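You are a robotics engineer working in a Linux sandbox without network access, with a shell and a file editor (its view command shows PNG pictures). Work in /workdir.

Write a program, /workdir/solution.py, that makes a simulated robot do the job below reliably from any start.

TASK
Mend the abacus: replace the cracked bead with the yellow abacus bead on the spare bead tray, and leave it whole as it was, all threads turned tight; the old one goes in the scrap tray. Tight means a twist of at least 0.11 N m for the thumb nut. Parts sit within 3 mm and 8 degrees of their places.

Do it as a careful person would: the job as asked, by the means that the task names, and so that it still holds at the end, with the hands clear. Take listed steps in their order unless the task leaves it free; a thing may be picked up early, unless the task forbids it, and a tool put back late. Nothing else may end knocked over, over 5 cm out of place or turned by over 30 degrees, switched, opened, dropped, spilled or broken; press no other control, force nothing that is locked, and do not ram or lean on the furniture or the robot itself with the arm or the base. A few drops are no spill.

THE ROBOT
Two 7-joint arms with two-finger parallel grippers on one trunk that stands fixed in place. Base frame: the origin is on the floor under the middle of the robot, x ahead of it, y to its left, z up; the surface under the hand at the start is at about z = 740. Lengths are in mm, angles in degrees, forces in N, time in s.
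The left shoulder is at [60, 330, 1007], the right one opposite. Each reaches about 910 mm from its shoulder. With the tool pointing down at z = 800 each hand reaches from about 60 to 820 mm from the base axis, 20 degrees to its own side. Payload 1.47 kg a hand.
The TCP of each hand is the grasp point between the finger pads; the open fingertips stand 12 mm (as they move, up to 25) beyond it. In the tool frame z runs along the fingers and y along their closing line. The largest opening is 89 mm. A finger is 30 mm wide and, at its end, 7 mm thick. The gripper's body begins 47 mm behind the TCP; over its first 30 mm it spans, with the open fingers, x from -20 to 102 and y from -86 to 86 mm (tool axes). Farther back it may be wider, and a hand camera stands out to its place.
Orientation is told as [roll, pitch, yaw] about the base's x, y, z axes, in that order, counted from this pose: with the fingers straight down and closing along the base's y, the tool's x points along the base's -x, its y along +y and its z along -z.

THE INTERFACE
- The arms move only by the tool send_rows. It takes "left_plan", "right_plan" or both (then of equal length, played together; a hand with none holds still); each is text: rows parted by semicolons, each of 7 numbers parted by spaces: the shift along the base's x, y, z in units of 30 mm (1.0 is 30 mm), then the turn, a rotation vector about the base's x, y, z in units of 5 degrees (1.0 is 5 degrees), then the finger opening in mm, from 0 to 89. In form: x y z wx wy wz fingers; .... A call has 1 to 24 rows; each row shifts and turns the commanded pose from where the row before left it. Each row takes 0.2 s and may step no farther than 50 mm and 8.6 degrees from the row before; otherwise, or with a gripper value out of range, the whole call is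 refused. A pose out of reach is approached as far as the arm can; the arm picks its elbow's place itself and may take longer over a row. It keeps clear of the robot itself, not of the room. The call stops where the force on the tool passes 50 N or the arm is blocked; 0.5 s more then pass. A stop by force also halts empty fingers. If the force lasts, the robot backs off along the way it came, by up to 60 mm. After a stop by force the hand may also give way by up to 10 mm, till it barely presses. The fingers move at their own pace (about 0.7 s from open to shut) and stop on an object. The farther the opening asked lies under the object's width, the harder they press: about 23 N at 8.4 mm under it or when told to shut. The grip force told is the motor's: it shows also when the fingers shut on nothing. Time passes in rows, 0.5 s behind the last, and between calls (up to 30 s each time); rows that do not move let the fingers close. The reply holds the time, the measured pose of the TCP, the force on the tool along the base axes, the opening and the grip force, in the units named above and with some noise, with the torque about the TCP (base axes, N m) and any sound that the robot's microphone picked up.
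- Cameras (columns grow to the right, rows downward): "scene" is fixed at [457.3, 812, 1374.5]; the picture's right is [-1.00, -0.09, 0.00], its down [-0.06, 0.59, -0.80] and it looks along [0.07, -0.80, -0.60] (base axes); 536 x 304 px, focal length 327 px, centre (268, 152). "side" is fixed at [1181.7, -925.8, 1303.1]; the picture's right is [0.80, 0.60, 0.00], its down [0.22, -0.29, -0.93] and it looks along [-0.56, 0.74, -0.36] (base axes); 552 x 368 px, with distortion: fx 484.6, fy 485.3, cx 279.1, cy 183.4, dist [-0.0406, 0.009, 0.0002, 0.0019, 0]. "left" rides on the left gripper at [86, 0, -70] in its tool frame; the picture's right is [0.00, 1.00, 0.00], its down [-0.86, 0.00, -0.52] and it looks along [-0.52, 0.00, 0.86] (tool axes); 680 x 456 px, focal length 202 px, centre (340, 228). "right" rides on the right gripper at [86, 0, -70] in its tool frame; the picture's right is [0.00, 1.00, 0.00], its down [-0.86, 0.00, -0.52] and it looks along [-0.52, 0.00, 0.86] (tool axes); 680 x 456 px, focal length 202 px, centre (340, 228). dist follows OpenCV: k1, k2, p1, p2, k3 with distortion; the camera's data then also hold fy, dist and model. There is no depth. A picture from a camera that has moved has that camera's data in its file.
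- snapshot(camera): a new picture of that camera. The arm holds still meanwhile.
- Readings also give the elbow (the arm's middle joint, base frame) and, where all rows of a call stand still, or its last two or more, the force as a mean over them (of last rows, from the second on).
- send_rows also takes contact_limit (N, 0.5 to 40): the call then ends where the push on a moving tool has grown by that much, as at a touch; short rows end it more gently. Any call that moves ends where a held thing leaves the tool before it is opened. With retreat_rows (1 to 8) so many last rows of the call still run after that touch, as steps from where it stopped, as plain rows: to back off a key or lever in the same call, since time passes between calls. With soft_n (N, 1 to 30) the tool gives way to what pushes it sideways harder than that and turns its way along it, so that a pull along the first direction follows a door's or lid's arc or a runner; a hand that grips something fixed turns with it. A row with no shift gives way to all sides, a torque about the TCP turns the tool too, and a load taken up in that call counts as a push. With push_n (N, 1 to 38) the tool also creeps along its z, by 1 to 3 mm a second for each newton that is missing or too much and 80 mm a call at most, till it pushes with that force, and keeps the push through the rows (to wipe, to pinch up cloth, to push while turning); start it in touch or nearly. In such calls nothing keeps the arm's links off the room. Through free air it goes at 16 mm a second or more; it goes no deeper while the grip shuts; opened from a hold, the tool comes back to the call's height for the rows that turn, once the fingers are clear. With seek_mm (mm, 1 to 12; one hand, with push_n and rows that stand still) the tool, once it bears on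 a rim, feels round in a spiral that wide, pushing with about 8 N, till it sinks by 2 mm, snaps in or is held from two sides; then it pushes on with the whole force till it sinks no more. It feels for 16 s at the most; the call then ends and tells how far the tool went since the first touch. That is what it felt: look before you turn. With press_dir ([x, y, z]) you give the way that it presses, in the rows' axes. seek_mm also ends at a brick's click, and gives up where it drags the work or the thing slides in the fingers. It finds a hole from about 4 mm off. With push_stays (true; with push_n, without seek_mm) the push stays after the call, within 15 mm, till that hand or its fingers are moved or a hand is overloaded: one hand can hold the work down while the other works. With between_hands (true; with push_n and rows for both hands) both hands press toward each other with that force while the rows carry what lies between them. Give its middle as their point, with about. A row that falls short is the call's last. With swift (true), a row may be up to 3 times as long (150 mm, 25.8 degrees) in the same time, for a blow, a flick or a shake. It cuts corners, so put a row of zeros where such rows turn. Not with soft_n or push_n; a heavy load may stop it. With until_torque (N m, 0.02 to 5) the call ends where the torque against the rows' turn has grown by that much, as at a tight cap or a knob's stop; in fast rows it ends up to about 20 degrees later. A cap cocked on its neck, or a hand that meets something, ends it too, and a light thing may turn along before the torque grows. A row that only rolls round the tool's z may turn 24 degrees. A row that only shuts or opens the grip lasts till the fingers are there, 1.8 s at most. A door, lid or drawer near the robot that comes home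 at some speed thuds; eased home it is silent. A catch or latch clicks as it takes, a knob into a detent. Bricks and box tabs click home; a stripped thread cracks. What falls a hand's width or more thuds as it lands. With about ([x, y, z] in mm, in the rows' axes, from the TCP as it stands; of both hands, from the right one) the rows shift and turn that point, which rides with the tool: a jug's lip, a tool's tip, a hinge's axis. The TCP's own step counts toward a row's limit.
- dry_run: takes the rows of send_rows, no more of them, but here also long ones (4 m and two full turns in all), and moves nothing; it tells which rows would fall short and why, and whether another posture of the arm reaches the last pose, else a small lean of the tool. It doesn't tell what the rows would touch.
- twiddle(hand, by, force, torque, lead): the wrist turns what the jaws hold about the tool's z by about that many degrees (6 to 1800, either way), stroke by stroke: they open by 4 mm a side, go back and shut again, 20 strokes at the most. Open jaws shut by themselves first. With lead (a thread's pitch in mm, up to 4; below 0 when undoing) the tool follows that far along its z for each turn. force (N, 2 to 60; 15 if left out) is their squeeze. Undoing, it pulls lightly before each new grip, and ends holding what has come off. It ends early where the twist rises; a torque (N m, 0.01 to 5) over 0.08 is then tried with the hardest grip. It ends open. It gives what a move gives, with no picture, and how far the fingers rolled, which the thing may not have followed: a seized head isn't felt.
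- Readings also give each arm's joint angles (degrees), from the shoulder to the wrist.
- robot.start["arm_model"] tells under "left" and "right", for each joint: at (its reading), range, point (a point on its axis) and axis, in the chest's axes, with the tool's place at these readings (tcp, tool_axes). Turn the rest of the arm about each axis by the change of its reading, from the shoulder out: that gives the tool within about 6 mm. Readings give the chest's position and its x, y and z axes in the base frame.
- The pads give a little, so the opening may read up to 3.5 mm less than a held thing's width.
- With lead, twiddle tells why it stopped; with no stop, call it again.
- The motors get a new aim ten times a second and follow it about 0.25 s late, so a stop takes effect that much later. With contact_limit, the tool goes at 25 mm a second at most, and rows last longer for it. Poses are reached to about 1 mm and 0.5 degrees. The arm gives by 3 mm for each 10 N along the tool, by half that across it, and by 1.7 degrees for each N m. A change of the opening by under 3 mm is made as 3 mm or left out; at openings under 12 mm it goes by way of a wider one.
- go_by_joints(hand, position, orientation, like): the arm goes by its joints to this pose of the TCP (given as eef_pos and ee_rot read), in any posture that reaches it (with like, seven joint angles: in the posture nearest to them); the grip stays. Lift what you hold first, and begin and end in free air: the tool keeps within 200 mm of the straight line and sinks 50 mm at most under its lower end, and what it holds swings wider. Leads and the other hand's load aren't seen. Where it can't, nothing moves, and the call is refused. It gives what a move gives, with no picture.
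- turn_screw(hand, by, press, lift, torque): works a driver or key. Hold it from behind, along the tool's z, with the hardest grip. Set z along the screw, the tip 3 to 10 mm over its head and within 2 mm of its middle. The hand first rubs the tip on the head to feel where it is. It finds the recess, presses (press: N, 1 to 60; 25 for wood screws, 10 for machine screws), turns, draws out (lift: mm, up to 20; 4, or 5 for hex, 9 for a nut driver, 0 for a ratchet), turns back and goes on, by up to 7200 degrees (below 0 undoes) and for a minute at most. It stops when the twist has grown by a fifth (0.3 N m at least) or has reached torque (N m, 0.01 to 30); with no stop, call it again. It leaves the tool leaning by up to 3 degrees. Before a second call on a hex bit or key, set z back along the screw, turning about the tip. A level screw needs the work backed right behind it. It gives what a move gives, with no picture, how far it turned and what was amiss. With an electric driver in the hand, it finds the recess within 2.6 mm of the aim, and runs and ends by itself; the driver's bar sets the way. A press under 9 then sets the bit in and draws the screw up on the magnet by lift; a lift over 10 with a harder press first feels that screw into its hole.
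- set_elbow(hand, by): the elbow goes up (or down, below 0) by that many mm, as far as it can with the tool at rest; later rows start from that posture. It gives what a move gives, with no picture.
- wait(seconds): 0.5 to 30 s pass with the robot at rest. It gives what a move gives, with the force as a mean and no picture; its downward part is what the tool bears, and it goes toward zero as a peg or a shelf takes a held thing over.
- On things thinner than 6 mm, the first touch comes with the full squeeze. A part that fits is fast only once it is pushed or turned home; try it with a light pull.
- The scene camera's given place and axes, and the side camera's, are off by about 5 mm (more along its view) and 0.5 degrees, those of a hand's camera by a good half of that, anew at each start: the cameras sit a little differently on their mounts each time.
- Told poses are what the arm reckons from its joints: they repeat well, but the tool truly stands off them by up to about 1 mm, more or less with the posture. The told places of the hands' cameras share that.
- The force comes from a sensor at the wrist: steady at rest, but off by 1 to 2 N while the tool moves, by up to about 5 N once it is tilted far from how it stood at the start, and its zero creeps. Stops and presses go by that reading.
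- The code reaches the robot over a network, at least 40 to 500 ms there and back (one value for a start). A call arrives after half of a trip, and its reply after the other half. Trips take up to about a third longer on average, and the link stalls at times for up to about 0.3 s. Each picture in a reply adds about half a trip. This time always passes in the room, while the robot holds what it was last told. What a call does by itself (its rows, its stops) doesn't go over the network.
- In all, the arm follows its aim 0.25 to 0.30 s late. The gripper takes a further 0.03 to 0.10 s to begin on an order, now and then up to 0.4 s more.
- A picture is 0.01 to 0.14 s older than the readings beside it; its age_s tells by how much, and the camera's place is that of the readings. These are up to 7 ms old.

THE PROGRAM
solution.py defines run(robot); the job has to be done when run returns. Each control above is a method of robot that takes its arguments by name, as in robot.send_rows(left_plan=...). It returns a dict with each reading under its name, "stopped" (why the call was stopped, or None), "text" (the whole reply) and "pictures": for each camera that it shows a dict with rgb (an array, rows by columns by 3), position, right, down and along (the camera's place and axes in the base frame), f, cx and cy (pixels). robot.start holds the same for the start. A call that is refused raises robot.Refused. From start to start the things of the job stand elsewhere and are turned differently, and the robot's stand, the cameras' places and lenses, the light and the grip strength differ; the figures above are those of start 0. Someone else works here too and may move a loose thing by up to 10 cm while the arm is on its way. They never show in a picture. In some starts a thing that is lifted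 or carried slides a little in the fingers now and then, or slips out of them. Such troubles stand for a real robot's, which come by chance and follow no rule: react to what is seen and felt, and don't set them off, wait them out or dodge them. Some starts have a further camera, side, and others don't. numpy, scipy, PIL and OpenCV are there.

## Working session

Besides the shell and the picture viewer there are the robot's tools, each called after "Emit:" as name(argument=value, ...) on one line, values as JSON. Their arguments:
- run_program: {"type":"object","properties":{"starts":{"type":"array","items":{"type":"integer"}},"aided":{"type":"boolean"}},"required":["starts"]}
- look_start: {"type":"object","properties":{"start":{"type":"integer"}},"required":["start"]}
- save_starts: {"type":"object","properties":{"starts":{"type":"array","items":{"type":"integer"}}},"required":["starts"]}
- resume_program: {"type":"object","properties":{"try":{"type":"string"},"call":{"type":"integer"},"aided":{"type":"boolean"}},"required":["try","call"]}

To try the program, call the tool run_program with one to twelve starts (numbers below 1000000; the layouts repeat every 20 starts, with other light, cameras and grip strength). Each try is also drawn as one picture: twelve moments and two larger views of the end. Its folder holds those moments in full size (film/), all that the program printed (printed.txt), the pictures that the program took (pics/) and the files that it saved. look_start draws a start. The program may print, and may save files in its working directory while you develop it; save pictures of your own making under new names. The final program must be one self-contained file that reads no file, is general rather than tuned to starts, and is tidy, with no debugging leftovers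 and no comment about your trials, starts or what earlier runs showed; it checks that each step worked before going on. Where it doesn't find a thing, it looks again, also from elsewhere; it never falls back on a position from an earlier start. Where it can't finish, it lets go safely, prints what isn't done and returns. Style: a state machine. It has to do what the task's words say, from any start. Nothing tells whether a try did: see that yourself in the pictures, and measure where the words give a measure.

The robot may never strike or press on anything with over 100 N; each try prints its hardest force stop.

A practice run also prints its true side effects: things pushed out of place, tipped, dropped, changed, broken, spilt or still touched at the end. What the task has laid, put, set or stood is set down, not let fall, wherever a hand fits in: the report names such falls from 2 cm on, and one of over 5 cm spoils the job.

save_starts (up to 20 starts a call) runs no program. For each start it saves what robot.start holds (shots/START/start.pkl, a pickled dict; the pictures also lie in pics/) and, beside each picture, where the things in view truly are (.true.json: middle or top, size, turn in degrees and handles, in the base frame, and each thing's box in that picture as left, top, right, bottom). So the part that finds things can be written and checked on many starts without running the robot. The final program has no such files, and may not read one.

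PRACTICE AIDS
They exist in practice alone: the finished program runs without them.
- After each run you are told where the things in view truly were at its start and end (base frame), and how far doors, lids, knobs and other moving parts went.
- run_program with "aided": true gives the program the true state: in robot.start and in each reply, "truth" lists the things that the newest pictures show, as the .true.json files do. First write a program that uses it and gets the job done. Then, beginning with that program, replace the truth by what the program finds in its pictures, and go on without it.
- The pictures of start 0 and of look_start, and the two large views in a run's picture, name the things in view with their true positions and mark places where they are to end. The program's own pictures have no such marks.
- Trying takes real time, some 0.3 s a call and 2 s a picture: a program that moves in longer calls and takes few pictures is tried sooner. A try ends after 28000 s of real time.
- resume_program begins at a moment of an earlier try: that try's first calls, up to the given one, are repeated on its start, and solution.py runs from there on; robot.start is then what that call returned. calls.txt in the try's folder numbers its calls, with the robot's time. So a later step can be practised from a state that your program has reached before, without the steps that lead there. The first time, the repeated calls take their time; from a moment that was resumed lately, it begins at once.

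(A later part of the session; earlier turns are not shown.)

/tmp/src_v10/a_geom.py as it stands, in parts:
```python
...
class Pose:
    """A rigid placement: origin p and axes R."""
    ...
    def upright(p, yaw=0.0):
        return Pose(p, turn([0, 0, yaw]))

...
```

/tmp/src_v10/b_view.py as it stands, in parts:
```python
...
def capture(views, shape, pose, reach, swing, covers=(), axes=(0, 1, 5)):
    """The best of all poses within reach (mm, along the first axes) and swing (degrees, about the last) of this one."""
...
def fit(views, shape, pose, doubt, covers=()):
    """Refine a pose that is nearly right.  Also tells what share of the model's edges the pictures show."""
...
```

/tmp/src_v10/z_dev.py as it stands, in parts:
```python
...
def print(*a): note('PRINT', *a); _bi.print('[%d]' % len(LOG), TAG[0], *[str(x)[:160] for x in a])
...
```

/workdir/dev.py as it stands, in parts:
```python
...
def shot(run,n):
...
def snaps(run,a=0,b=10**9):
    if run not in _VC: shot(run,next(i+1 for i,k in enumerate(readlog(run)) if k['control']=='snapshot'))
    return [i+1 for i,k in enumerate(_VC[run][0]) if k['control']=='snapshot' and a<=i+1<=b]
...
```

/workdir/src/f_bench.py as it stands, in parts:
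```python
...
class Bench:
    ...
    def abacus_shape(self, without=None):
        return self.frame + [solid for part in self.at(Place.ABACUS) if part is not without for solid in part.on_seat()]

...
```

```bash
cd /workdir && cat src/e_arm.py src/c_find.py
```

```text
# ---------------------------------------------------------------- the arms

class Setback(Exception):
    """A step went wrong; it may be tried again."""


class Slipped(Setback):
    """The held part has left the fingers."""


SHOULDERS = {'left': np.array([60.0, 330.0, 1007.0]), 'right': np.array([60.0, -330.0, 1007.0])}
TRAVEL = TABLE + 245
REACH_MARGIN = 12.0
WRIST_RANGE = 150.0


def tool_axes(heading, tilt=0.0):
    """The hand's camera sits on the side of the heading; tilt leans the fingertips that way."""
    return turn([0, 0, heading]) @ turn([0, -tilt, 0]) @ np.diag([1.0, -1.0, -1.0])


def spare_reach(side, point, heading=0.0, tilt=0.0):
    """How much farther the arm could stretch with its TCP there."""
    axis = tool_axes(heading, tilt)[:, 2]
    wrist = np.asarray(point) - 247 * axis - SHOULDERS[side]
    along = wrist @ axis
    across = np.linalg.norm(wrist - along[..., None] * axis, axis=-1)
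    return 649 - np.hypot(along, across - 76)


class Link:
    """The robot and its newest readings."""

    def __init__(self, robot):
        self.robot, self.readings = robot, dict(robot.start)

    def call(self, control, **arguments):
        try:
            reply = getattr(self.robot, control)(**arguments)
        except self.robot.Refused as refusal:
            raise Setback(f'{control} was refused: {refusal}')
        self.readings.update(reply)
        return reply


class Arm:
    """One arm.  Rows are relative, so it keeps track of the pose that the robot was last told: its aim."""

    def __init__(self, link, side):
        self.link, self.side, self.outward = link, side, np.sign(SHOULDERS[side][1])
        self.grip, self.load_width, self.unloaded = 89.0, None, np.zeros(3)
        self.mount, self.calibrated, self.rounds = np.zeros(6), False, 0
        self.aim = self.pose

    def read(self, name):
        return np.array(self.link.readings[f'{self.side}_{name}'], float)

    @property
    def pose(self):
        axes = Rotation.from_euler('xyz', self.read('ee_rot'), degrees=True).as_matrix()
        return Pose(self.read('eef_pos'), axes @ np.diag([-1.0, 1.0, -1.0]))

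    @property
    def gap(self):
        return float(self.read('finger_gap'))

    @property
    def heading(self):
        """Not wrapped: it tells how far the wrist is wound."""
        wound = self.facing(self.aim.p) + self.read('joint angles')[6] * self.outward
        return wound + wrap(bearing(self.aim.R[:, 1]) + 90 - wound)

    @property
    def tilt(self):
        return np.degrees(np.arcsin(self.aim.R[2, 0]))

    @property
    def awkward(self):
        """Whether the elbow has swung far to one side, from where the arm may run into the end of a joint."""
        joints = self.read('joint angles')
        return abs(joints[2]) > (30 if joints[1] < 0 else 70 if abs(joints[6]) < 100 else 100)

    def facing(self, point):
        return bearing(np.asarray(point) - SHOULDERS[self.side])

    def unwound(self, heading, point):
        """That heading, as the wrist best takes it at that point."""
        return self.facing(point) + wrap(heading - self.facing(point))

    def reaches(self, point, heading=0.0, tilt=0.0):
        return spare_reach(self.side, point, heading, tilt) > REACH_MARGIN

    def within_reach(self, point, heading, tilt=0.0):
        """That point, or the nearest one towards the shoulder that the arm reaches."""
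        point = np.array(point, float)
        for _ in range(4):
            point -= max(REACH_MARGIN - spare_reach(self.side, point, heading, tilt), 0) * towards(self.facing(point))
        return point

    def send(self, rows, **options):
        """Send rows of shift, turn and opening; tells why they were stopped, or None."""
        plan = ';'.join(' '.join(f'{value:.5f}' for value in (*(shift / 30), *(rotvec / 5), grip))
                        for shift, rotvec, grip in rows)
        stopped = self.link.call('send_rows', **{f'{self.side}_plan': plan}, **options)['stopped']
        if self.load_width and self.gap < self.load_width - 5:
            self.aim, self.load_width = self.pose, None
            raise Slipped('the part slipped out of the fingers')
        return stopped

    def line(self, shift, swing, count):
        """Poses from the aim along a shift and a swing of heading and tilt; high up, they bend to stay within reach."""
        poses, angles = [self.aim], np.array([self.heading, self.tilt])
        for share in np.arange(1, count + 1) / count:
            place, lean = self.aim.p + share * shift, angles + share * swing
            poses.append(Pose(self.within_reach(place, *lean) if share < 1 and place[2] > TRAVEL - 20 else place,
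                              tool_axes(*lean) if swing.any() else self.aim.R))
        return poses

    def drive(self, point=None, heading=None, tilt=None, step=35.0, **options):
        """Send a move that is straight as far as the arm's reach allows; tells why it was stopped, or None."""
        start = self.aim
        shift = np.zeros(3) if point is None else np.asarray(point, float) - start.p
        swing = np.array([0 if heading is None else heading - self.heading, 0 if tilt is None else tilt - self.tilt])
        count = int(np.ceil(max(1, np.linalg.norm(shift) / step, np.linalg.norm(swing) / 8)))
        for count in (count, 2 * count, 4 * count):
            poses = self.line(shift, swing, count)
            rows = [(b.p - a.p, Rotation.from_matrix(b.R @ a.R.T).as_rotvec(degrees=True), self.grip)
                    for a, b in zip(poses, poses[1:])]
            if all(np.linalg.norm(row[0]) < 49 and np.linalg.norm(row[1]) < 8.5 for row in rows):
                break
        for first in range(0, count, 24):
            stopped = self.send(rows[first:first + 24], **options)
            if stopped:
                self.aim = self.pose
                if "row's line" in stopped and shift.any() and not swing.any():
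                    self.aim = start.shifted(shift * ((self.pose.p - start.p) @ shift) / (shift @ shift))
                return stopped
        self.aim = poses[-1]
        return None

    def move(self, point=None, heading=None, tilt=None, step=35.0):
        """A move through free air, which has to arrive."""
        stopped = self.drive(point, heading, tilt, step)
        miss = self.pose.p - self.aim.p
        twist = Rotation.from_matrix(self.pose.R @ self.aim.R.T).as_rotvec(degrees=True)
        if stopped or np.linalg.norm(miss) > 6 or np.linalg.norm(twist) > 3:
            self.aim = self.pose
            raise Setback(f'the {self.side} arm did not get there: {stopped or "out of reach"}')
        self.aim = Pose(self.aim.p + 0.3 * miss, turn(0.3 * twist) @ self.aim.R)

    def feel(self, point, limit=3.0, step=4.5):
        """A slow move that ends at a touch; tells whether it touched."""
        touched = self.drive(point, step=step, contact_limit=limit) is not None
        if not touched and np.linalg.norm(self.pose.p - self.aim.p) > 6:
            self.aim = self.pose
            raise Setback(f'the {self.side} arm fell short')
        return touched

    def slide(self, point):
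        """A slow move that goes on past a light rub; tells whether it arrived."""
        return any(not self.feel(point, limit) for limit in (3.0, 3.5, 4.0))

    def ease_down(self):
        """Press down and give way to the sides, so that a part caught on the tip of a rod centres itself."""
        self.send([(np.zeros(3), np.zeros(3), self.grip)] * 5, push_n=5, soft_n=1, press_dir=[0, 0, -1])
        self.aim = self.pose

    def roll(self, angle, rise=0.0, step=23.9, **options):
        """Turn the hand about the vertical, anticlockwise as seen from above; tells whether it was stopped."""
        count = int(np.ceil(abs(angle) / step))
        rows = [(rise / count * UP, angle / count * UP, self.grip)] * count
        if abs(rise) > 1:
            rows = [(rise * UP, 0 * UP, self.grip)] + [(0 * UP, *row[1:]) for row in rows]
        stopped = self.send(rows, **options)
        self.aim = Pose(self.aim.p + rise * UP, turn(angle * UP) @ self.aim.R)
        if stopped or options:
            self.aim = self.pose
        return stopped is not None

    def fingers(self, opening):
        self.load_width = None
        if opening != self.grip:
            self.grip = float(opening)
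            self.send([(np.zeros(3), np.zeros(3), self.grip)])

    def grasp(self, width):
        self.unloaded = self.read('contact_force')
        self.fingers(0)
        if not -3 < self.gap - width < 1.6:
            raise Setback(f'the fingers shut to {self.gap:.0f} mm instead of {width:.0f}')
        self.load_width = width

    def relax(self):
        """Yield to the sideways pull of a fixed thing in the fingers."""
        pull = at_height(self.read('contact_force') - self.unloaded, 0)
        if np.linalg.norm(pull) > 1.2:
            self.drive(self.aim.p + 0.3 * pull)

    def rise(self, height=TRAVEL):
        if self.aim.p[2] < height - 3:
            self.move(self.within_reach(at_height(self.aim.p, height), self.heading, self.tilt))

    def travel(self, point, heading, tilt=0.0):
        """Go to a point by way of a height that clears the abacus."""
        if apart(point, self.aim.p) > 12 or abs(heading - self.heading) > 6 or abs(tilt - self.tilt) > 4:
            self.rise()
            if self.awkward:
                self.square_up(point)
            self.move(self.within_reach(at_height(point, max(TRAVEL, point[2])), heading, tilt), heading, tilt)
        if np.linalg.norm(self.aim.p - point) > 1 or abs(heading - self.heading) + abs(tilt - self.tilt) > 0.5:
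            self.move(point, heading, tilt)

    def square_up(self, point):
        """Take the posture with the elbow above the line from the shoulder to the hand, if there is a way to it."""
        self.rise(1070)
        facing = self.facing(point)
        point = self.within_reach(at_height(point, 1070), facing) - 30 * towards(facing)
        posture = [-facing * self.outward, 20, 0, 90, 0, 70, 0]
        for ahead in (0, -30, -60):
            with suppress(Setback):
                self.link.call('go_by_joints', hand=self.side, position=(point + ahead * towards(facing)).tolist(),
                               orientation=[0, 0, wrap(facing + 180)], like=posture)
                self.aim = self.pose
                return

    def rest(self):
        """Get out of the other arm's way."""
        point = np.array([390, 500 * self.outward, 1070])
        self.rise(1070)
        self.move(point, np.clip(self.heading, self.facing(point) - 140, self.facing(point) + 140), 0.0)

    def look(self):
        picture = self.link.call('snapshot', camera=self.side)['pictures'][self.side]
        return View(picture, self.mount, self.pose, self.gap)

    def look_from(self, point, heading, tilt):
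        self.travel(self.within_reach(point, heading, tilt), heading, tilt)
        return self.look()

    def look_over(self, point, heading, tilt):
        """A look at a place on the table from above, with the fingers not in the way."""
        return self.look_from(at_height(point, TRAVEL) - (20 + 3 * tilt) * towards(heading), heading, tilt)

    def look_around(self):
        """Views that together show all of the table within this arm's reach, each round from other places."""
        ahead, aside = [(0, 0), (90, -70), (-20, 90)][self.rounds % 3]
        self.rounds += 1
        for x, y in ((450, -170), (410, 120), (430, 380), (410, 600)):
            point = np.array([x + ahead, (y + aside) * self.outward, 1060.0])
            yield self.look_from(point, 0.7 * self.facing(point), 25)


# ---------------------------------------------------------------- finding things

class Grid:
    """Cells on the table, as a picture whose columns follow x and whose rows follow y."""

    def __init__(self, xs, ys, cell):
        self.origin, self.cell = np.array([xs[0], ys[0]], float), cell
        self.xy = np.stack(np.meshgrid(np.arange(*xs, cell), np.arange(*ys, cell)), axis=-1).astype(float)

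    @staticmethod
    def around(point, reach, cell):
        return Grid((point[0] - reach, point[0] + reach), (point[1] - reach, point[1] + reach), cell)

    def points(self, z):
        return np.dstack([self.xy, np.full(self.xy.shape[:2], z)])

    def read(self, layer, points, outside=0.0):
        return sample(layer, (np.asarray(points)[..., :2] - self.origin) / self.cell, outside)

    def slid(self, layer, vector):
        """What the layer holds at that offset from each cell."""
        return self.read(layer, self.xy + vector[:2])

    def blurred(self, layer, width):
        return cv2.GaussianBlur(layer.astype(np.float32), (0, 0), width / self.cell)

    def ring(self, inner, outer):
        steps = np.arange(-int(outer / self.cell), int(outer / self.cell) + 1) * self.cell
        radius = np.hypot(*np.meshgrid(steps, steps))
        return ((radius >= inner) & (radius <= outer)).astype(np.uint8)

    def ring_mean(self, layer, inner, outer):
        ring = self.ring(inner, outer).astype(np.float32)
        return cv2.filter2D(layer.astype(np.float32), -1, ring / ring.sum(), borderType=cv2.BORDER_CONSTANT)

    def paint(self, layer, points, value):
        """Fill the outline of these points."""
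        cells = np.rint((points[:, :2] - self.origin) / self.cell).astype(np.int32)
        cv2.fillConvexPoly(layer, cv2.convexHull(cells), value)

    def peaks(self, score_at, yaws, least, spacing):
        """Up to four poses on the table at which the score peaks, the best first."""
        best, best_yaw = np.zeros(self.xy.shape[:2], np.float32), np.zeros(self.xy.shape[:2])
        for yaw in yaws:
            score = score_at(yaw)
            best_yaw[score > best] = yaw
            best = np.maximum(best, score)
        poses = []
        while len(poses) < 4 and best.max() > least:
            point = self.xy.reshape(-1, 2)[best.argmax()]
            poses.append(Pose.upright(at_height(point, TABLE), best_yaw.flat[best.argmax()]))
            best[np.linalg.norm(self.xy - point, axis=-1) < spacing] = 0
        return poses


def search_abacus(views):
    """Rough poses of the abacus, from its three coloured stacks of beads."""
    grid = Grid((150, 950), (-550, 550), 5.0)
    stacks = []
    for colour, levels in (('blue', (35, 60, 85)), ('yellow', (35, 50, 70)), ('green', (35, 60, 85))):
        stacks.append([grid.blurred(np.mean([sample(view.colour(colour), view.project(grid.points(TABLE + z)))
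                                             for z in levels], axis=0), 7.5) for view in views])

    def score_at(yaw):
        step = towards(yaw + 90) * ROD_PITCH
        return sum(np.cbrt(np.maximum(grid.slid(blue, step) - blue / 2, 0) * yellow
                           * np.maximum(grid.slid(green, -step) - green / 2, 0))
                   for blue, yellow, green in zip(*stacks))

    return grid.peaks(score_at, np.arange(-180, 180, 5.0), 0.12, 60)


def search_round(view, grid, covers, colour, radius, level):
    """Rough places of a round thing of that colour, which is widest at that level."""
    points = grid.points(level)
    pixels, shown = view.project(points), view.shows(points, covers)
    layer, red = (sample(view.colour(name), pixels) * shown for name in (colour, 'red'))
    score = grid.ring_mean(layer - 3 * red * (colour != 'red'), 0, radius) \
        - 2 * grid.ring_mean(layer, 1.5 * radius, 2 * radius)
    return grid.peaks(lambda yaw: score, [0.0], 0.45, 1.6 * radius)


def search_bar(view, grid, covers, colour):
    """Rough poses of a bar of that colour or in glare, from its five holes, which also match a hole or two off."""
    points = grid.points(TABLE + BAR_HEIGHT)
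    pixels, shown = view.project(points), view.shows(points, covers)
    light = sample(view.rgb, pixels).mean(axis=-1)
    holes = grid.blurred(ramp(light / (cv2.erode(light, grid.ring(9, 11)) + 1), 0.97, 0.85) * shown, 1.2)
    face = grid.ring_mean(sample(np.maximum(view.colour(colour), view.colour('bright')), pixels) * shown, 0, 8)

    def score_at(yaw):
        along = towards(yaw + 90)
        return np.mean([grid.slid(holes, y * along) for y in (-POST_Y, -ROD_PITCH, 0, ROD_PITCH, POST_Y)], axis=0) \
            * np.mean([grid.slid(face - holes, y * along) for y in (-72, -25, 25, 72)], axis=0)

    return [pose.nudged([0, slip, 0, 0, 0, 0]) for pose in grid.peaks(score_at, np.arange(-90, 90, 2.5), 0.3, 70)[:2]
            for slip in (0, -47, 47, -94, 94)]


def search_scrap_tray(view, covers):
    """The middle of the grey tray that stands free on the table, or None.  Its walls are darker than its floor."""
    grid = Grid.around(view.camera.p, 1.1 * (view.camera.p[2] - TABLE), 3.0)
    points = grid.points(TABLE + 15)
    pixels, shown = view.project(points), view.shows(points, covers)
    grey, wood = (sample(view.colour(colour), pixels) * shown for colour in ('grey', 'wood'))
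    light, wood_around = sample(view.rgb, pixels)[..., 1], grid.ring_mean(wood, 80, 100)
    floor, walls = (grid.ring_mean(light, *radii) * wood_around / (grid.ring_mean(light * wood, 80, 100) + 1)
                    for radii in ((0, 35), (45, 57)))
    free = wood_around > 0.8 * grid.ring_mean(shown, 80, 100)
    likely = (grid.ring_mean(shown, 0, 80) > 0.97) & (grid.ring_mean(grey, 0, 45) > 0.55) \
        & (floor > 0.68) & (floor < 1.15) & (walls < 0.88)
    peaks = grid.peaks(lambda yaw: grid.blurred(shown - wood, 32) * free * (walls > 0.45), [0.0], 0.65, 100)
    return next((pose.p for pose in peaks if grid.read(likely.astype(np.float32), pose.p) > 0.5), None)


class TableMap:
    """How high things stand on the table, as far as the hands' cameras tell."""
    LOW, TALL, ABACUS = 30, 75, 198

    def __init__(self):
        self.grid = Grid((150, 1050), (-750, 1000), 4.0)
        self.height = np.full(self.grid.xy.shape[:2], self.TALL, np.uint8)
        self.votes_for_table = np.zeros(self.height.shape)

    def update(self, view, abacus, covers, parts):
        """Enter what a view shows; the abacus, the known parts and glare on wood known to be bare are left out."""
        points = self.grid.points(TABLE)
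        near = np.linalg.norm(self.grid.xy - view.camera.p[:2], axis=-1) < 1.2 * (view.camera.p[2] - TABLE)
        shown, open_air = np.zeros_like(near), np.zeros_like(near)
        shown[near] = view.shows(points[near], covers)
        shown = cv2.erode(shown.astype(np.uint8), np.ones((5, 5))) > 0
        open_air[shown] = view.shows(points[shown], parts)
        pixels = view.project(points)
        light = self.grid.blurred(np.log(sample(view.rgb, pixels) + 6), 2.5)
        edge = np.hypot(*(cv2.Sobel(light, -1, *order) for order in ((1, 0), (0, 1)))).max(axis=-1) > 0.8
        glare = (sample(view.colour('bright'), pixels) > 0.5) & (self.height == 0)
        foreign = (sample(view.colour('wood'), pixels) < 0.5) & ~glare
        tall = cv2.morphologyEx((foreign & (sample(view.colour('pale'), pixels) < 0.5)).astype(np.uint8),
                                cv2.MORPH_OPEN, np.ones((3, 3))) > 0
        busy = (edge | foreign) & ~(cv2.dilate((shown & ~open_air).astype(np.uint8), np.ones((5, 5))) > 0)
        _, labels, sizes, _ = cv2.connectedComponentsWithStats(busy.astype(np.uint8))
        busy &= sizes[labels, cv2.CC_STAT_AREA] > 25
        self.height[shown] = (busy * np.where(tall, self.TALL, self.LOW))[shown]
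        self.votes_for_table[shown] += np.where(busy, -2, 1)[shown]
        self.grid.paint(self.height, abacus(box_corners((-56, 56), (-126, 126), (0,))), 0)

    def table_top(self):
        """The outline of the wide stretches of bare wood."""
        bare = cv2.morphologyEx((self.votes_for_table > 0).astype(np.uint8), cv2.MORPH_OPEN, np.ones((13, 13)))
        _, labels, sizes, _ = cv2.connectedComponentsWithStats(bare)
        wide = (bare > 0) & (sizes[labels, cv2.CC_STAT_AREA] > 1500)
        top = np.zeros_like(self.height)
        if wide.any():
            self.grid.paint(top, self.grid.xy[wide], 1)
        return top

    def room(self, abacus, outlines, tray=None):
        """The free space between the things seen, the abacus and the outlines; a tray at that point is left out."""
        grid, top = self.grid, self.table_top()
        height = self.height * cv2.erode(top, np.ones((5, 5)))
        if tray is not None:
            height[(np.linalg.norm(grid.xy - tray[:2], axis=-1) < 95) & (height == self.LOW)] = 0
        for outline in outlines:
            grid.paint(height, outline, self.LOW)
        if abacus is not None:
            grid.paint(height, abacus(box_corners((-46, 46), (-118, 118), (0,))), self.ABACUS)
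        distance = lambda free: cv2.distanceTransform(free.astype(np.uint8), cv2.DIST_L2, 5).clip(0, 99) * grid.cell
        return Room(grid, distance(top), {level: distance(height < level) - distance(height >= level)
                                          for level in (self.LOW, self.TALL, self.ABACUS)})


class Room:
    """Distances to the table's edge, and to the things that reach each level; within a thing they are negative."""

    def __init__(self, grid, to_edge, to_things):
        self.grid, self.to_edge, self.to_things = grid, to_edge, to_things

    def clearances(self, points, places):
        """For each level and place, how far these points, set down there, stay from the things of that level."""
        return np.array([self.grid.read(distance, places[:, None] + points[points[:, 2] < level + 6], 99.0).min(axis=1)
                         for level, distance in self.to_things.items()])

    def clearance(self, points, places):
        return self.clearances(points, places).min(axis=0)

    def inland(self, points, places):
        """For each place, how far these points stay from the table's edge."""
        return self.grid.read(self.to_edge, places[:, None] + points).min(axis=1)
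```

```bash
cd /workdir && cat src/a_geom.py; cat t37.py; head -40 runs/030_start149/notes.txt; tail -5 runs/030_start149/notes.txt
```

```text
"""Mend the abacus: take it apart, swap the cracked bead for the spare one, and put it together again.

Lengths are in mm, angles in degrees, forces in N.  The abacus has its own frame: the origin lies on the
table under the middle rod, y runs along the row of rods towards the blue beads, z points up.
"""
from collections import Counter
from contextlib import suppress
from copy import copy
from enum import Enum
from functools import cached_property
from operator import itemgetter

import cv2
import numpy as np
from scipy.spatial import ConvexHull
from scipy.spatial.transform import Rotation

TABLE = 740.0
UP = np.array([0.0, 0.0, 1.0])


# ---------------------------------------------------------------- geometry

def wrap(angle, period=360.0):
    return (angle + period / 2) % period - period / 2


def turn(rotvec):
    return Rotation.from_rotvec(rotvec, degrees=True).as_matrix()


def towards(angle):
    return np.array([np.cos(np.radians(angle)), np.sin(np.radians(angle)), 0.0])


def bearing(vector):
    return np.degrees(np.arctan2(vector[1], vector[0]))


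def at_height(point, z):
    return np.array([point[0], point[1], z], float)


def apart(a, b):
    """Distance as seen from above."""
    return float(np.hypot(a[0] - b[0], a[1] - b[1]))


class Pose:
    """A rigid placement: origin p and axes R."""

    def __init__(self, p, R=np.eye(3)):
        self.p, self.R = np.array(p, float), R

    @staticmethod
    def upright(p, yaw=0.0):
        return Pose(p, turn([0, 0, yaw]))

    def __call__(self, points):
        return np.asarray(points, float) @ self.R.T + self.p

    def __mul__(self, other):
        return Pose(self(other.p), self.R @ other.R)

    def inverse(self):
        return Pose(-self.p @ self.R, self.R.T)

    def nudged(self, step):
        """Shifted along and turned about its own axes."""
        return self * Pose(step[:3], turn(step[3:]))

    def shifted(self, vector):
        return Pose(self.p + vector, self.R)

    @property
    def yaw(self):
        return bearing(self.R[:, 0])

    @property
    def lean(self):
        return np.degrees(np.arccos(np.clip(self.R[2, 2], -1, 1)))


# ---------------------------------------------------------------- shapes

class Solid:
    """A convex piece of a model.  Its outline is looked for by its colour, its lines by any contrast."""

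    def __init__(self, corners, colour=None, lines=(), coarse=None):
        self.corners, self.colour, self.lines = np.array(corners, float), colour, list(lines)
        hull = ConvexHull(self.corners if coarse is None else coarse)
        self.planes = np.unique(hull.equations.round(5), axis=0)

    def moved(self, pose):
        solid, normals = copy(self), self.planes[:, :3] @ pose.R.T
        solid.corners, solid.lines = pose(self.corners), [pose(line) for line in self.lines]
        solid.planes = np.column_stack([normals, self.planes[:, 3] - normals @ pose.p])
        return solid


def circle(radius, y, z, count=36):
    angle = np.arange(count) * 2 * np.pi / count
    return np.column_stack([radius * np.cos(angle), y + radius * np.sin(angle), np.full(count, z)])


def box_corners(xs, ys, zs):
    return np.array([(x, y, z) for x in xs for y in ys for z in zs], float)


def lathe(profile, y=0.0, z=0.0, colour='any'):
    """A round solid from (radius, height) pairs."""
    fine, coarse = (np.vstack([circle(r, y, z + h, count) for r, h in profile]) for count in (36, 12))
    return Solid(fine, colour, coarse=coarse)


def block(width, length, foot, top, holes=()):
    """A box with round holes (y, radius) in its top."""
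    corners = box_corners((-width / 2, width / 2), (-length / 2, length / 2), (foot, top))
    lines = [corners[[i, i | bit]] for i in range(8) for bit in (1, 2, 4) if not i & bit]
    lines += [circle(radius, y, top, 24)[np.arange(25) % 24] for y, radius in holes]
    return Solid(corners, lines=lines)


ROD_PITCH, POST_Y = 50.0, 94.0
BEAD_HEIGHT, BAR_HEIGHT, NUT_HEIGHT = 18.0, 12.0, 25.0
BASE_TOP, BEAM_SEAT, RAIL_SEAT, ROD_TIP, THREAD_TIP = 24.0, 114.0, 158.0, 169.0, 182.0
BEAD_PROFILE = [(8, 0), (17.9, 5.2), (17.9, 12.8), (8, 18)]


def bead_shape(colour, y=0.0, z=0.0):
    return [lathe(BEAD_PROFILE, y, z, colour)]


def bar_shape(rod_hole, post_hole):
    holes = [(y, rod_hole) for y in (-ROD_PITCH, 0, ROD_PITCH)] + [(y, post_hole) for y in (-POST_Y, POST_Y)]
    return [block(28, 220, 0, BAR_HEIGHT, holes)]


def nut_shape():
    return [lathe([(8.5, 0), (8.5, 13)]), lathe([(13.7, 13), (13.7, NUT_HEIGHT)])]


def toppled(shape, middle, lean):
    """The shape tipped towards +y; it rests on z = 0, with the point of its axis at height middle over the origin."""
    pose = Pose(np.zeros(3), turn([-lean, 0, 0])) * Pose(-middle * UP)
    lowest = min(pose(solid.corners)[:, 2].min() for solid in shape)
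    return [solid.moved(pose.shifted(-lowest * UP)) for solid in shape]


def frame_shape():
    """What is never taken off the abacus."""
    solids = [block(79.4, 219.4, 0, 22.4)]
    for y in (-POST_Y, POST_Y):
        solids.append(lathe([(8.7, BASE_TOP), (8.7, BEAM_SEAT)], y))
        solids.append(lathe([(5.4, BEAM_SEAT), (5.4, RAIL_SEAT)], y))
        solids.append(lathe([(3, RAIL_SEAT), (3, ROD_TIP - 3), (1.6, ROD_TIP - 1)], y))
    for y, colour, count, tip in ((ROD_PITCH, 'blue', 4, ROD_TIP), (0, 'yellow', 3, THREAD_TIP),
                                  (-ROD_PITCH, 'green', 4, ROD_TIP)):
        solids.append(lathe([(2.9, BASE_TOP), (2.9, tip - 2), (1.7, tip)], y))
        for level in range(count):
            solids += bead_shape(colour, y, BASE_TOP + level * BEAD_HEIGHT)
    return solids


def abacus_bounds():
    return [block(84, 224, 0, BASE_TOP + 2), block(40, 224, 0, ROD_TIP + 3), block(32, 32, 0, 198)]


def fingertip(gap):
    """How far the fingertips stand beyond the TCP."""
    return float(np.interp(gap, [0, 28, 36, 45, 50, 60, 89], [24.6, 25.2, 24.9, 23.9, 23.2, 21.4, 12.4]))


def hand_shape(gap):
    """The fingers, their links and the palm, in the tool frame."""
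    tip, half = fingertip(gap), gap / 2
    solids = [Solid(box_corners((-38, 40), (-65, 65), (-150, -50)))]
    for side in (-1, 1):
        solids.append(Solid(np.vstack([box_corners((-16, 16), (half, half + 9), (tip,)),
                                       box_corners((-16, 16), (half, half + 14), (tip - 45,))]) * [1, side, 1]))
        solids.append(Solid(np.vstack([box_corners((-16, 16), (half + 2, half + 22), (tip - 40,)),
                                       box_corners((-16, 16), (half, half + 42), (-55,))]) * [1, side, 1]))
    return solids


def hand_points(gap):
    """Points on those sides of the hand, wrist and forearm that may meet things on the table, in the tool frame."""
    tip, half = fingertip(gap), gap / 2
    rings = [((-15, 0, 15), half + 9, tip), ((-15, 15), half + 14, tip - 20), ((-16, 16), half + 22, -20),
             ((-16, 16), half + 42, -52), ((-38, 0, 38, 102), 30, -50), ((-38, 38), 65, -52), ((-38, 38), 65, -100),
             ((-48,), 30, -100), ((-50,), 35, -140), ((-55,), 35, -180)]
    rings += [((-75, -40), y, z) for y in (20, 55) for z in (-220, -260)]
    rings += [((0,), y, z) for y in (35, 90, 150) for z in (-220, -300, -380)]
    return np.vstack([box_corners(xs, (-y, y), (z,)) for xs, y, z in rings])
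from dev import *
import dev
run='030_start149'; T=Pose.upright([543,162,740],13)
ims=[]
for n in snaps(run,0,40):
    v,b=shot(run,n)
    if v.tool is None: print(n,'scene',[(r.p[:2],round(r.yaw)) for r in search_abacus([v])]); continue
    p=T
    for reach,swing in [(25,7),(6,2)]: p=capture([v],b.abacus_shape(),p,reach,swing)
    p,s=fit([v],b.abacus_shape(),p,(5,5,1,0,0,3))
    print(n,v.tool.p,'from truth:',p.p,'%.1f s%.2f'%(p.yaw,s))
    if len(ims)<3: ims.append(overlay(v,[(b.abacus_shape(),p)],3))
sheet(ims)
[0 0s] == find_abacus: None wall 0
[3 9s]    square_up SQUARE [ 26.4  -0.2  -7.6 100.2   0.1  80.1  -0.1]
[35 46s]    square_up SQUARE [ 7.9  3.5 10.6 95.8 -0.8 80.8  0.6]
[37 48s] PRINT find_abacus: the abacus is not to be seen
[37 48s] == recover: left wall 57
[37 48s] == find_abacus: left wall 57
[61 77s] PRINT find_abacus: the abacus is not to be seen
[61 77s] == recover: left wall 93
[61 77s] == find_abacus: left wall 93
[70 87s]    square_up SQUARE [  2.8  -1.   17.2 101.1   0.3  79.4  -0.1]
[91 115s] PRINT find_abacus: the abacus is not to be seen
[91 115s] == recover: left wall 137
[91 115s] == find_abacus: left wall 137
[119 153s] PRINT find_abacus: the abacus is not to be seen
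[119 153s] == recover: left wall 184
[119 153s] == find_abacus: left wall 184
[143 183s] PRINT find_abacus: the abacus is not to be seen
[143 183s] == recover: left wall 221
[143 183s] == find_abacus: left wall 221
[151 192s]    square_up SQUARE [  2.5  -0.5  17.6 100.5   0.3  80.   -0.1]
[172 223s] PRINT find_abacus: the abacus is not to be seen
[172 223s] == recover: left wall 273
[172 223s] == find_abacus: left wall 273
[200 260s] PRINT find_abacus: the abacus is not to be seen
[200 260s] == recover: left wall 320
[200 260s] == give_up: left wall 320
[200 260s] == recover: left wall 320
[200 260s] == recover: left wall 320
[200 260s] PRINT Not done: the cracked bead is not in its place; the spare bead is not in its place
[200 260s] == recover: left wall 320
[200 260s] == give_up: left wall 320
[200 260s] == recover: left wall 320
[200 260s] == recover: left wall 320
[200 260s] PRINT Not done: the cracked bead is not in its place; the spare bead is not in its place
```

```bash
cd /workdir && grep -h calibrate_camera runs/0{26,27,28,29,30}_*/notes.txt | grep -v PRINT | sed 's/array.*//' | awk '{$1="";$2="";print}' | head -100; cat runs/030_start149/printed.txt | tail -30
```

```text
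  calibrate_camera ('left', [-1.42, 0.66, -1.17, -0.25, 0.14, 0.01],
  calibrate_camera ('left', [-0.4, 0.55, -0.2, 0.23, -0.16, -0.08],
  calibrate_camera ('left', [-1.82, 0.57, -6.26, -0.15, 0.1, -0.08],
  calibrate_camera ('right', [-2.5, -2.62, 0.06, 0.14, 0.1, 0.02],
  calibrate_camera ('left', [0.36, -0.42, 0.45, 0.41, -0.46, 0.33],
  calibrate_camera ('left', [1.82, 1.97, -2.76, 0.19, 0.14, 0.03],
  calibrate_camera ('left', [0.69, 1.58, 0.7, 0.14, -0.21, 0.05],
  calibrate_camera ('right', [-4.78, -2.45, -3.58, 0.25, 0.11, -0.09],
  calibrate_camera ('left', [-0.54, 4.0, -2.64, -0.24, 0.04, 0.07],
  calibrate_camera ('right', [-2.52, 1.94, 2.26, 0.2, -0.18, 0.08],
  calibrate_camera ('left', [-1.3, 0.35, 2.73, 0.3, 0.2, 0.14],
  calibrate_camera ('left', [3.15, -1.21, -0.92, 0.3, 0.0, -0.31],
  calibrate_camera ('left', [-0.22, -1.41, -0.58, -0.01, -0.15, -0.12],
  calibrate_camera ('left', [0.33, -1.1, -1.78, 0.26, -0.21, 0.1],
  calibrate_camera ('left', [0.62, -1.59, -2.44, 0.16, 0.25, -0.29],
  calibrate_camera ('left', [0.96, -0.38, -3.67, 0.45, -0.46, -0.13],
  calibrate_camera ('left', [-1.46, 0.39, -4.46, 0.24, 0.01, 0.08],
  calibrate_camera ('left', [1.69, -0.21, 1.43, 0.03, 0.2, -0.16],
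  calibrate_camera ('left', [2.32, 0.23, -0.19, 0.23, -0.28, -0.18],
  calibrate_camera ('right', [-2.14, -0.72, -2.73, 0.29, -0.33, -0.17],
  calibrate_camera ('left', [-3.77, 2.18, 2.59, 0.04, -0.06, 0.32],
  calibrate_camera ('right', [2.97, 1.28, -4.13, 0.38, -0.16, -0.02],
  calibrate_camera ('left', [-1.86, -0.94, -0.01, 0.26, -0.32, 0.18],
  calibrate_camera ('right', [1.61, -3.61, -4.43, -0.06, -0.21, 0.1],
  calibrate_camera ('left', [-1.73, 2.36, 0.28, 0.41, 0.08, 0.07],
  calibrate_camera ('left', [2.82, 1.29, 0.31, 0.24, -0.19, -0.33],
  calibrate_camera ('right', [-2.51, -3.27, 3.04, 0.09, -0.14, 0.01],
  calibrate_camera ('left', [-2.02, 1.07, -3.26, 0.06, 0.14, -0.17],
  calibrate_camera ('left', [2.1, 2.8, 1.08, -0.02, -0.09, -0.11],
  calibrate_camera ('left', [-0.29, -1.9, 2.11, 0.1, 0.22, -0.09],
  calibrate_camera ('right', [1.2, 0.31, -5.13, 0.03, -0.23, 0.04],
  calibrate_camera ('left', [-2.48, 0.43, -2.77, 0.06, 0.01, 0.29],
  calibrate_camera ('left', [-0.88, 2.39, 3.16, 0.16, 0.34, 0.7],
  calibrate_camera ('left', [-0.14, 1.94, 3.91, 0.27, 0.07, 0.36],
  calibrate_camera ('right', [-1.61, 4.6, 0.6, 0.43, 0.21, -0.16],
  calibrate_camera ('left', [-1.05, -2.15, -3.37, 0.18, -0.26, 0.11],
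  calibrate_camera ('right', [3.18, -0.89, 5.07, 0.15, -0.09, -0.19],
  calibrate_camera ('left', [-1.63, -0.3, -1.26, -0.16, -0.05, 0.42],
  calibrate_camera ('left', [-1.96, -0.81, 0.07, 0.26, -0.27, 0.04],
  calibrate_camera ('right', [1.63, -3.6, -4.32, -0.04, -0.22, 0.16],
  calibrate_camera ('left', [3.3, 1.62, 0.7, 0.36, -0.3, 0.03],
  calibrate_camera ('right', [-2.64, -3.25, 3.34, 0.07, -0.12, 0.12],
  calibrate_camera ('left', [-0.03, 4.55, -1.43, 0.04, -0.04, -0.11],
  calibrate_camera ('right', [0.4, 2.33, -0.24, 0.07, 0.04, -0.09],
  calibrate_camera ('left', [0.74, 1.71, 3.61, -0.15, -0.12, 0.07],
  calibrate_camera ('right', [-1.64, 3.06, 5.16, -0.08, -0.24, 0.24],
  calibrate_camera ('left', [1.95, 0.04, -2.31, 0.28, 0.18, 0.36],
  calibrate_camera ('right', [-1.74, -1.19, 2.94, -0.15, -0.14, 0.42],
  calibrate_camera ('left', [0.59, -1.13, 2.32, -0.23, -0.26, 0.06],
  calibrate_camera ('right', [0.08, -0.49, -8.06, 0.22, 0.18, 0.19],
  calibrate_camera ('left', [1.58, -2.13, -0.16, 0.5, 0.28, 0.31],
  calibrate_camera ('right', [-0.7, 0.16, -3.18, -0.16, -0.02, 0.15],
  calibrate_camera ('left', [-0.87, -0.7, 0.26, -0.0, 0.01, -0.02],
  calibrate_camera ('right', [-0.37, -0.28, 2.69, 0.39, -0.06, -0.0],
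  calibrate_camera ('left', [1.41, -0.89, 0.82, 0.26, 0.39, 0.03],
  calibrate_camera ('right', [-1.83, 1.55, 0.77, 0.13, 0.18, 0.0],
  calibrate_camera ('left', [0.84, -1.74, -2.63, -0.14, -0.28, 0.02],
  calibrate_camera ('right', [-1.42, 1.55, -1.47, 0.12, 0.31, 0.1],
  calibrate_camera ('left', [0.58, -0.42, -8.07, 0.06, -0.33, 0.28],
  calibrate_camera ('right', [-2.46, -3.36, 0.01, 0.45, -0.21, 0.22],
  calibrate_camera ('left', [1.22, -0.9, 0.42, 0.14, -0.29, 0.2],
  calibrate_camera ('right', [3.14, 1.56, 1.97, 0.09, 0.03, 0.14],
  calibrate_camera ('left', [-0.37, 2.65, -8.97, -0.06, 0.1, -0.0],
  calibrate_camera ('left', [3.31, 0.06, -2.44, -0.17, 0.21, 0.21],
  calibrate_camera ('left', [-2.01, -0.67, -4.91, 0.02, 0.06, -0.01],
  calibrate_camera ('right', [0.51, -1.0, -3.11, 0.27, -0.07, 0.2],
  calibrate_camera ('left', [1.38, 0.37, -2.83, -0.05, -0.07, 0.09],
  calibrate_camera ('left', [3.64, -1.64, 9.39, 0.04, -0.17, 0.14],
  calibrate_camera ('left', [0.02, -1.64, -5.81, 0.5, 0.25, 0.13],
  calibrate_camera ('left', [-3.34, 2.33, -2.45, 0.12, -0.07, 0.11],
  calibrate_camera ('left', [0.53, 2.43, 0.03, 0.4, -0.02, -0.29],
  calibrate_camera ('left', [0.53, -2.05, -2.23, -0.02, -0.01, -0.12],
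  calibrate_camera ('left', [1.8, -0.95, -0.15, 0.17, -0.41, 0.68],
  calibrate_camera ('left', [-0.99, 0.25, -1.25, 0.22, -0.02, 0.12],
  calibrate_camera ('right', [-0.83, -0.57, -2.84, -0.0, -0.24, 0.23],
[37] find_abacus: find_abacus: the abacus is not to be seen
[61] find_abacus: find_abacus: the abacus is not to be seen
[91] find_abacus: find_abacus: the abacus is not to be seen
[119] find_abacus: find_abacus: the abacus is not to be seen
[143] find_abacus: find_abacus: the abacus is not to be seen
[172] find_abacus: find_abacus: the abacus is not to be seen
[200] find_abacus: find_abacus: the abacus is not to be seen
[200] recover: Not done: the cracked bead is not in its place; the spare bead is not in its place
calls 200 clock 259.7 wall 320
```

```bash
cd /workdir && cat > t38.py <<'E'
from dev import *
run='030_start149'; T=Pose.upright([543,162,740],13)
for n in snaps(run,0,40):
    v,b=shot(run,n)
    if v.tool is None: continue
    out=[]
    for along in (-16,-12,-8,-4,0,4,8,12,16):
        v.mount=np.array([0,0,along,0,0,0.])
        p=T
        for reach,swing in [(25,7),(6,2)]: p=capture([v],b.abacus_shape(),p,reach,swing)
        p,s=fit([v],b.abacus_shape(),p,(5,5,1,0,0,3))
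        out.append('%.2f'%s)
    v.mount=np.zeros(6); p=T
    for reach,swing in [(25,7),(6,2)]: p=capture([v],b.abacus_shape(),p,reach,swing)
    p,s=fit([v],b.abacus_shape(),p,(5,5,6,1,1,3))
    print(n,v.tool.p,out,'free',p.p,'%.2f'%s)
E
time python3 t38.py
```

```text
5 [ 539.6  164.5 1040.3] ['0.74', '0.75', '0.80', '0.70', '0.54', '0.44', '0.35', '0.37', '0.32'] free [539.85 161.71 733.32] 0.80
7 [ 575.2  215.6 1039.3] ['0.63', '0.75', '0.81', '0.78', '0.58', '0.52', '0.43', '0.38', '0.37'] free [539.88 161.65 733.84] 0.81
9 [ 575.2  215.6 1039.3] ['0.65', '0.75', '0.80', '0.79', '0.58', '0.53', '0.42', '0.40', '0.36'] free [539.82 161.73 733.82] 0.80
11 [ 554.7  164.1 1039.9] ['0.72', '0.73', '0.74', '0.68', '0.50', '0.43', '0.35', '0.34', '0.35'] free [539.44 161.85 733.4 ] 0.78
13 [ 450.5 -170.3 1059.5] ['0.72', '0.74', '0.78', '0.79', '0.70', '0.58', '0.51', '0.47', '0.42'] free [541.25 159.71 733.41] 0.84
16 [ 534.8  160.1 1040.1] ['0.75', '0.77', '0.81', '0.72', '0.56', '0.46', '0.41', '0.39', '0.38'] free [539.52 161.99 733.41] 0.82
18 [ 595.8  170.2 1039.3] ['0.61', '0.74', '0.78', '0.77', '0.58', '0.52', '0.42', '0.36', '0.34'] free [539.78 161.58 733.6 ] 0.79
20 [ 409.7  120.5 1059.6] ['0.69', '0.75', '0.81', '0.77', '0.68', '0.55', '0.51', '0.49', '0.44'] free [541.26 161.46 732.52] 0.81
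23 [ 535.2  160.3 1039.7] ['0.72', '0.76', '0.81', '0.71', '0.54', '0.44', '0.39', '0.39', '0.37'] free [539.64 161.51 733.22] 0.83
25 [ 595.4  175.6 1039.6] ['0.65', '0.75', '0.80', '0.78', '0.58', '0.51', '0.40', '0.37', '0.35'] free [539.74 161.92 733.68] 0.80
27 [ 430.2  380.6 1060.2] ['0.71', '0.77', '0.80', '0.74', '0.66', '0.61', '0.52', '0.53', '0.52'] free [540.99 160.99 733.83] 0.84
30 [ 560.1  164.7 1039.8] ['0.67', '0.74', '0.75', '0.71', '0.54', '0.47', '0.40', '0.40', '0.37'] free [539.9  161.85 733.38] 0.78
32 [ 410.2  599.6 1059.3] ['0.77', '0.81', '0.81', '0.76', '0.69', '0.64', '0.61', '0.55', '0.42'] free [540.95 163.59 738.05] 0.77
37 [ 560.1  163.3 1038.8] ['0.70', '0.73', '0.74', '0.71', '0.54', '0.46', '0.39', '0.38', '0.34'] free [539.67 161.98 733.38] 0.77
39 [ 560.1  163.3 1038.8] ['0.71', '0.73', '0.75', '0.70', '0.53', '0.45', '0.39', '0.37', '0.37'] free [539.62 161.91 733.35] 0.78
real	0m28.705s
user	0m50.591s
sys	0m1.636s
```

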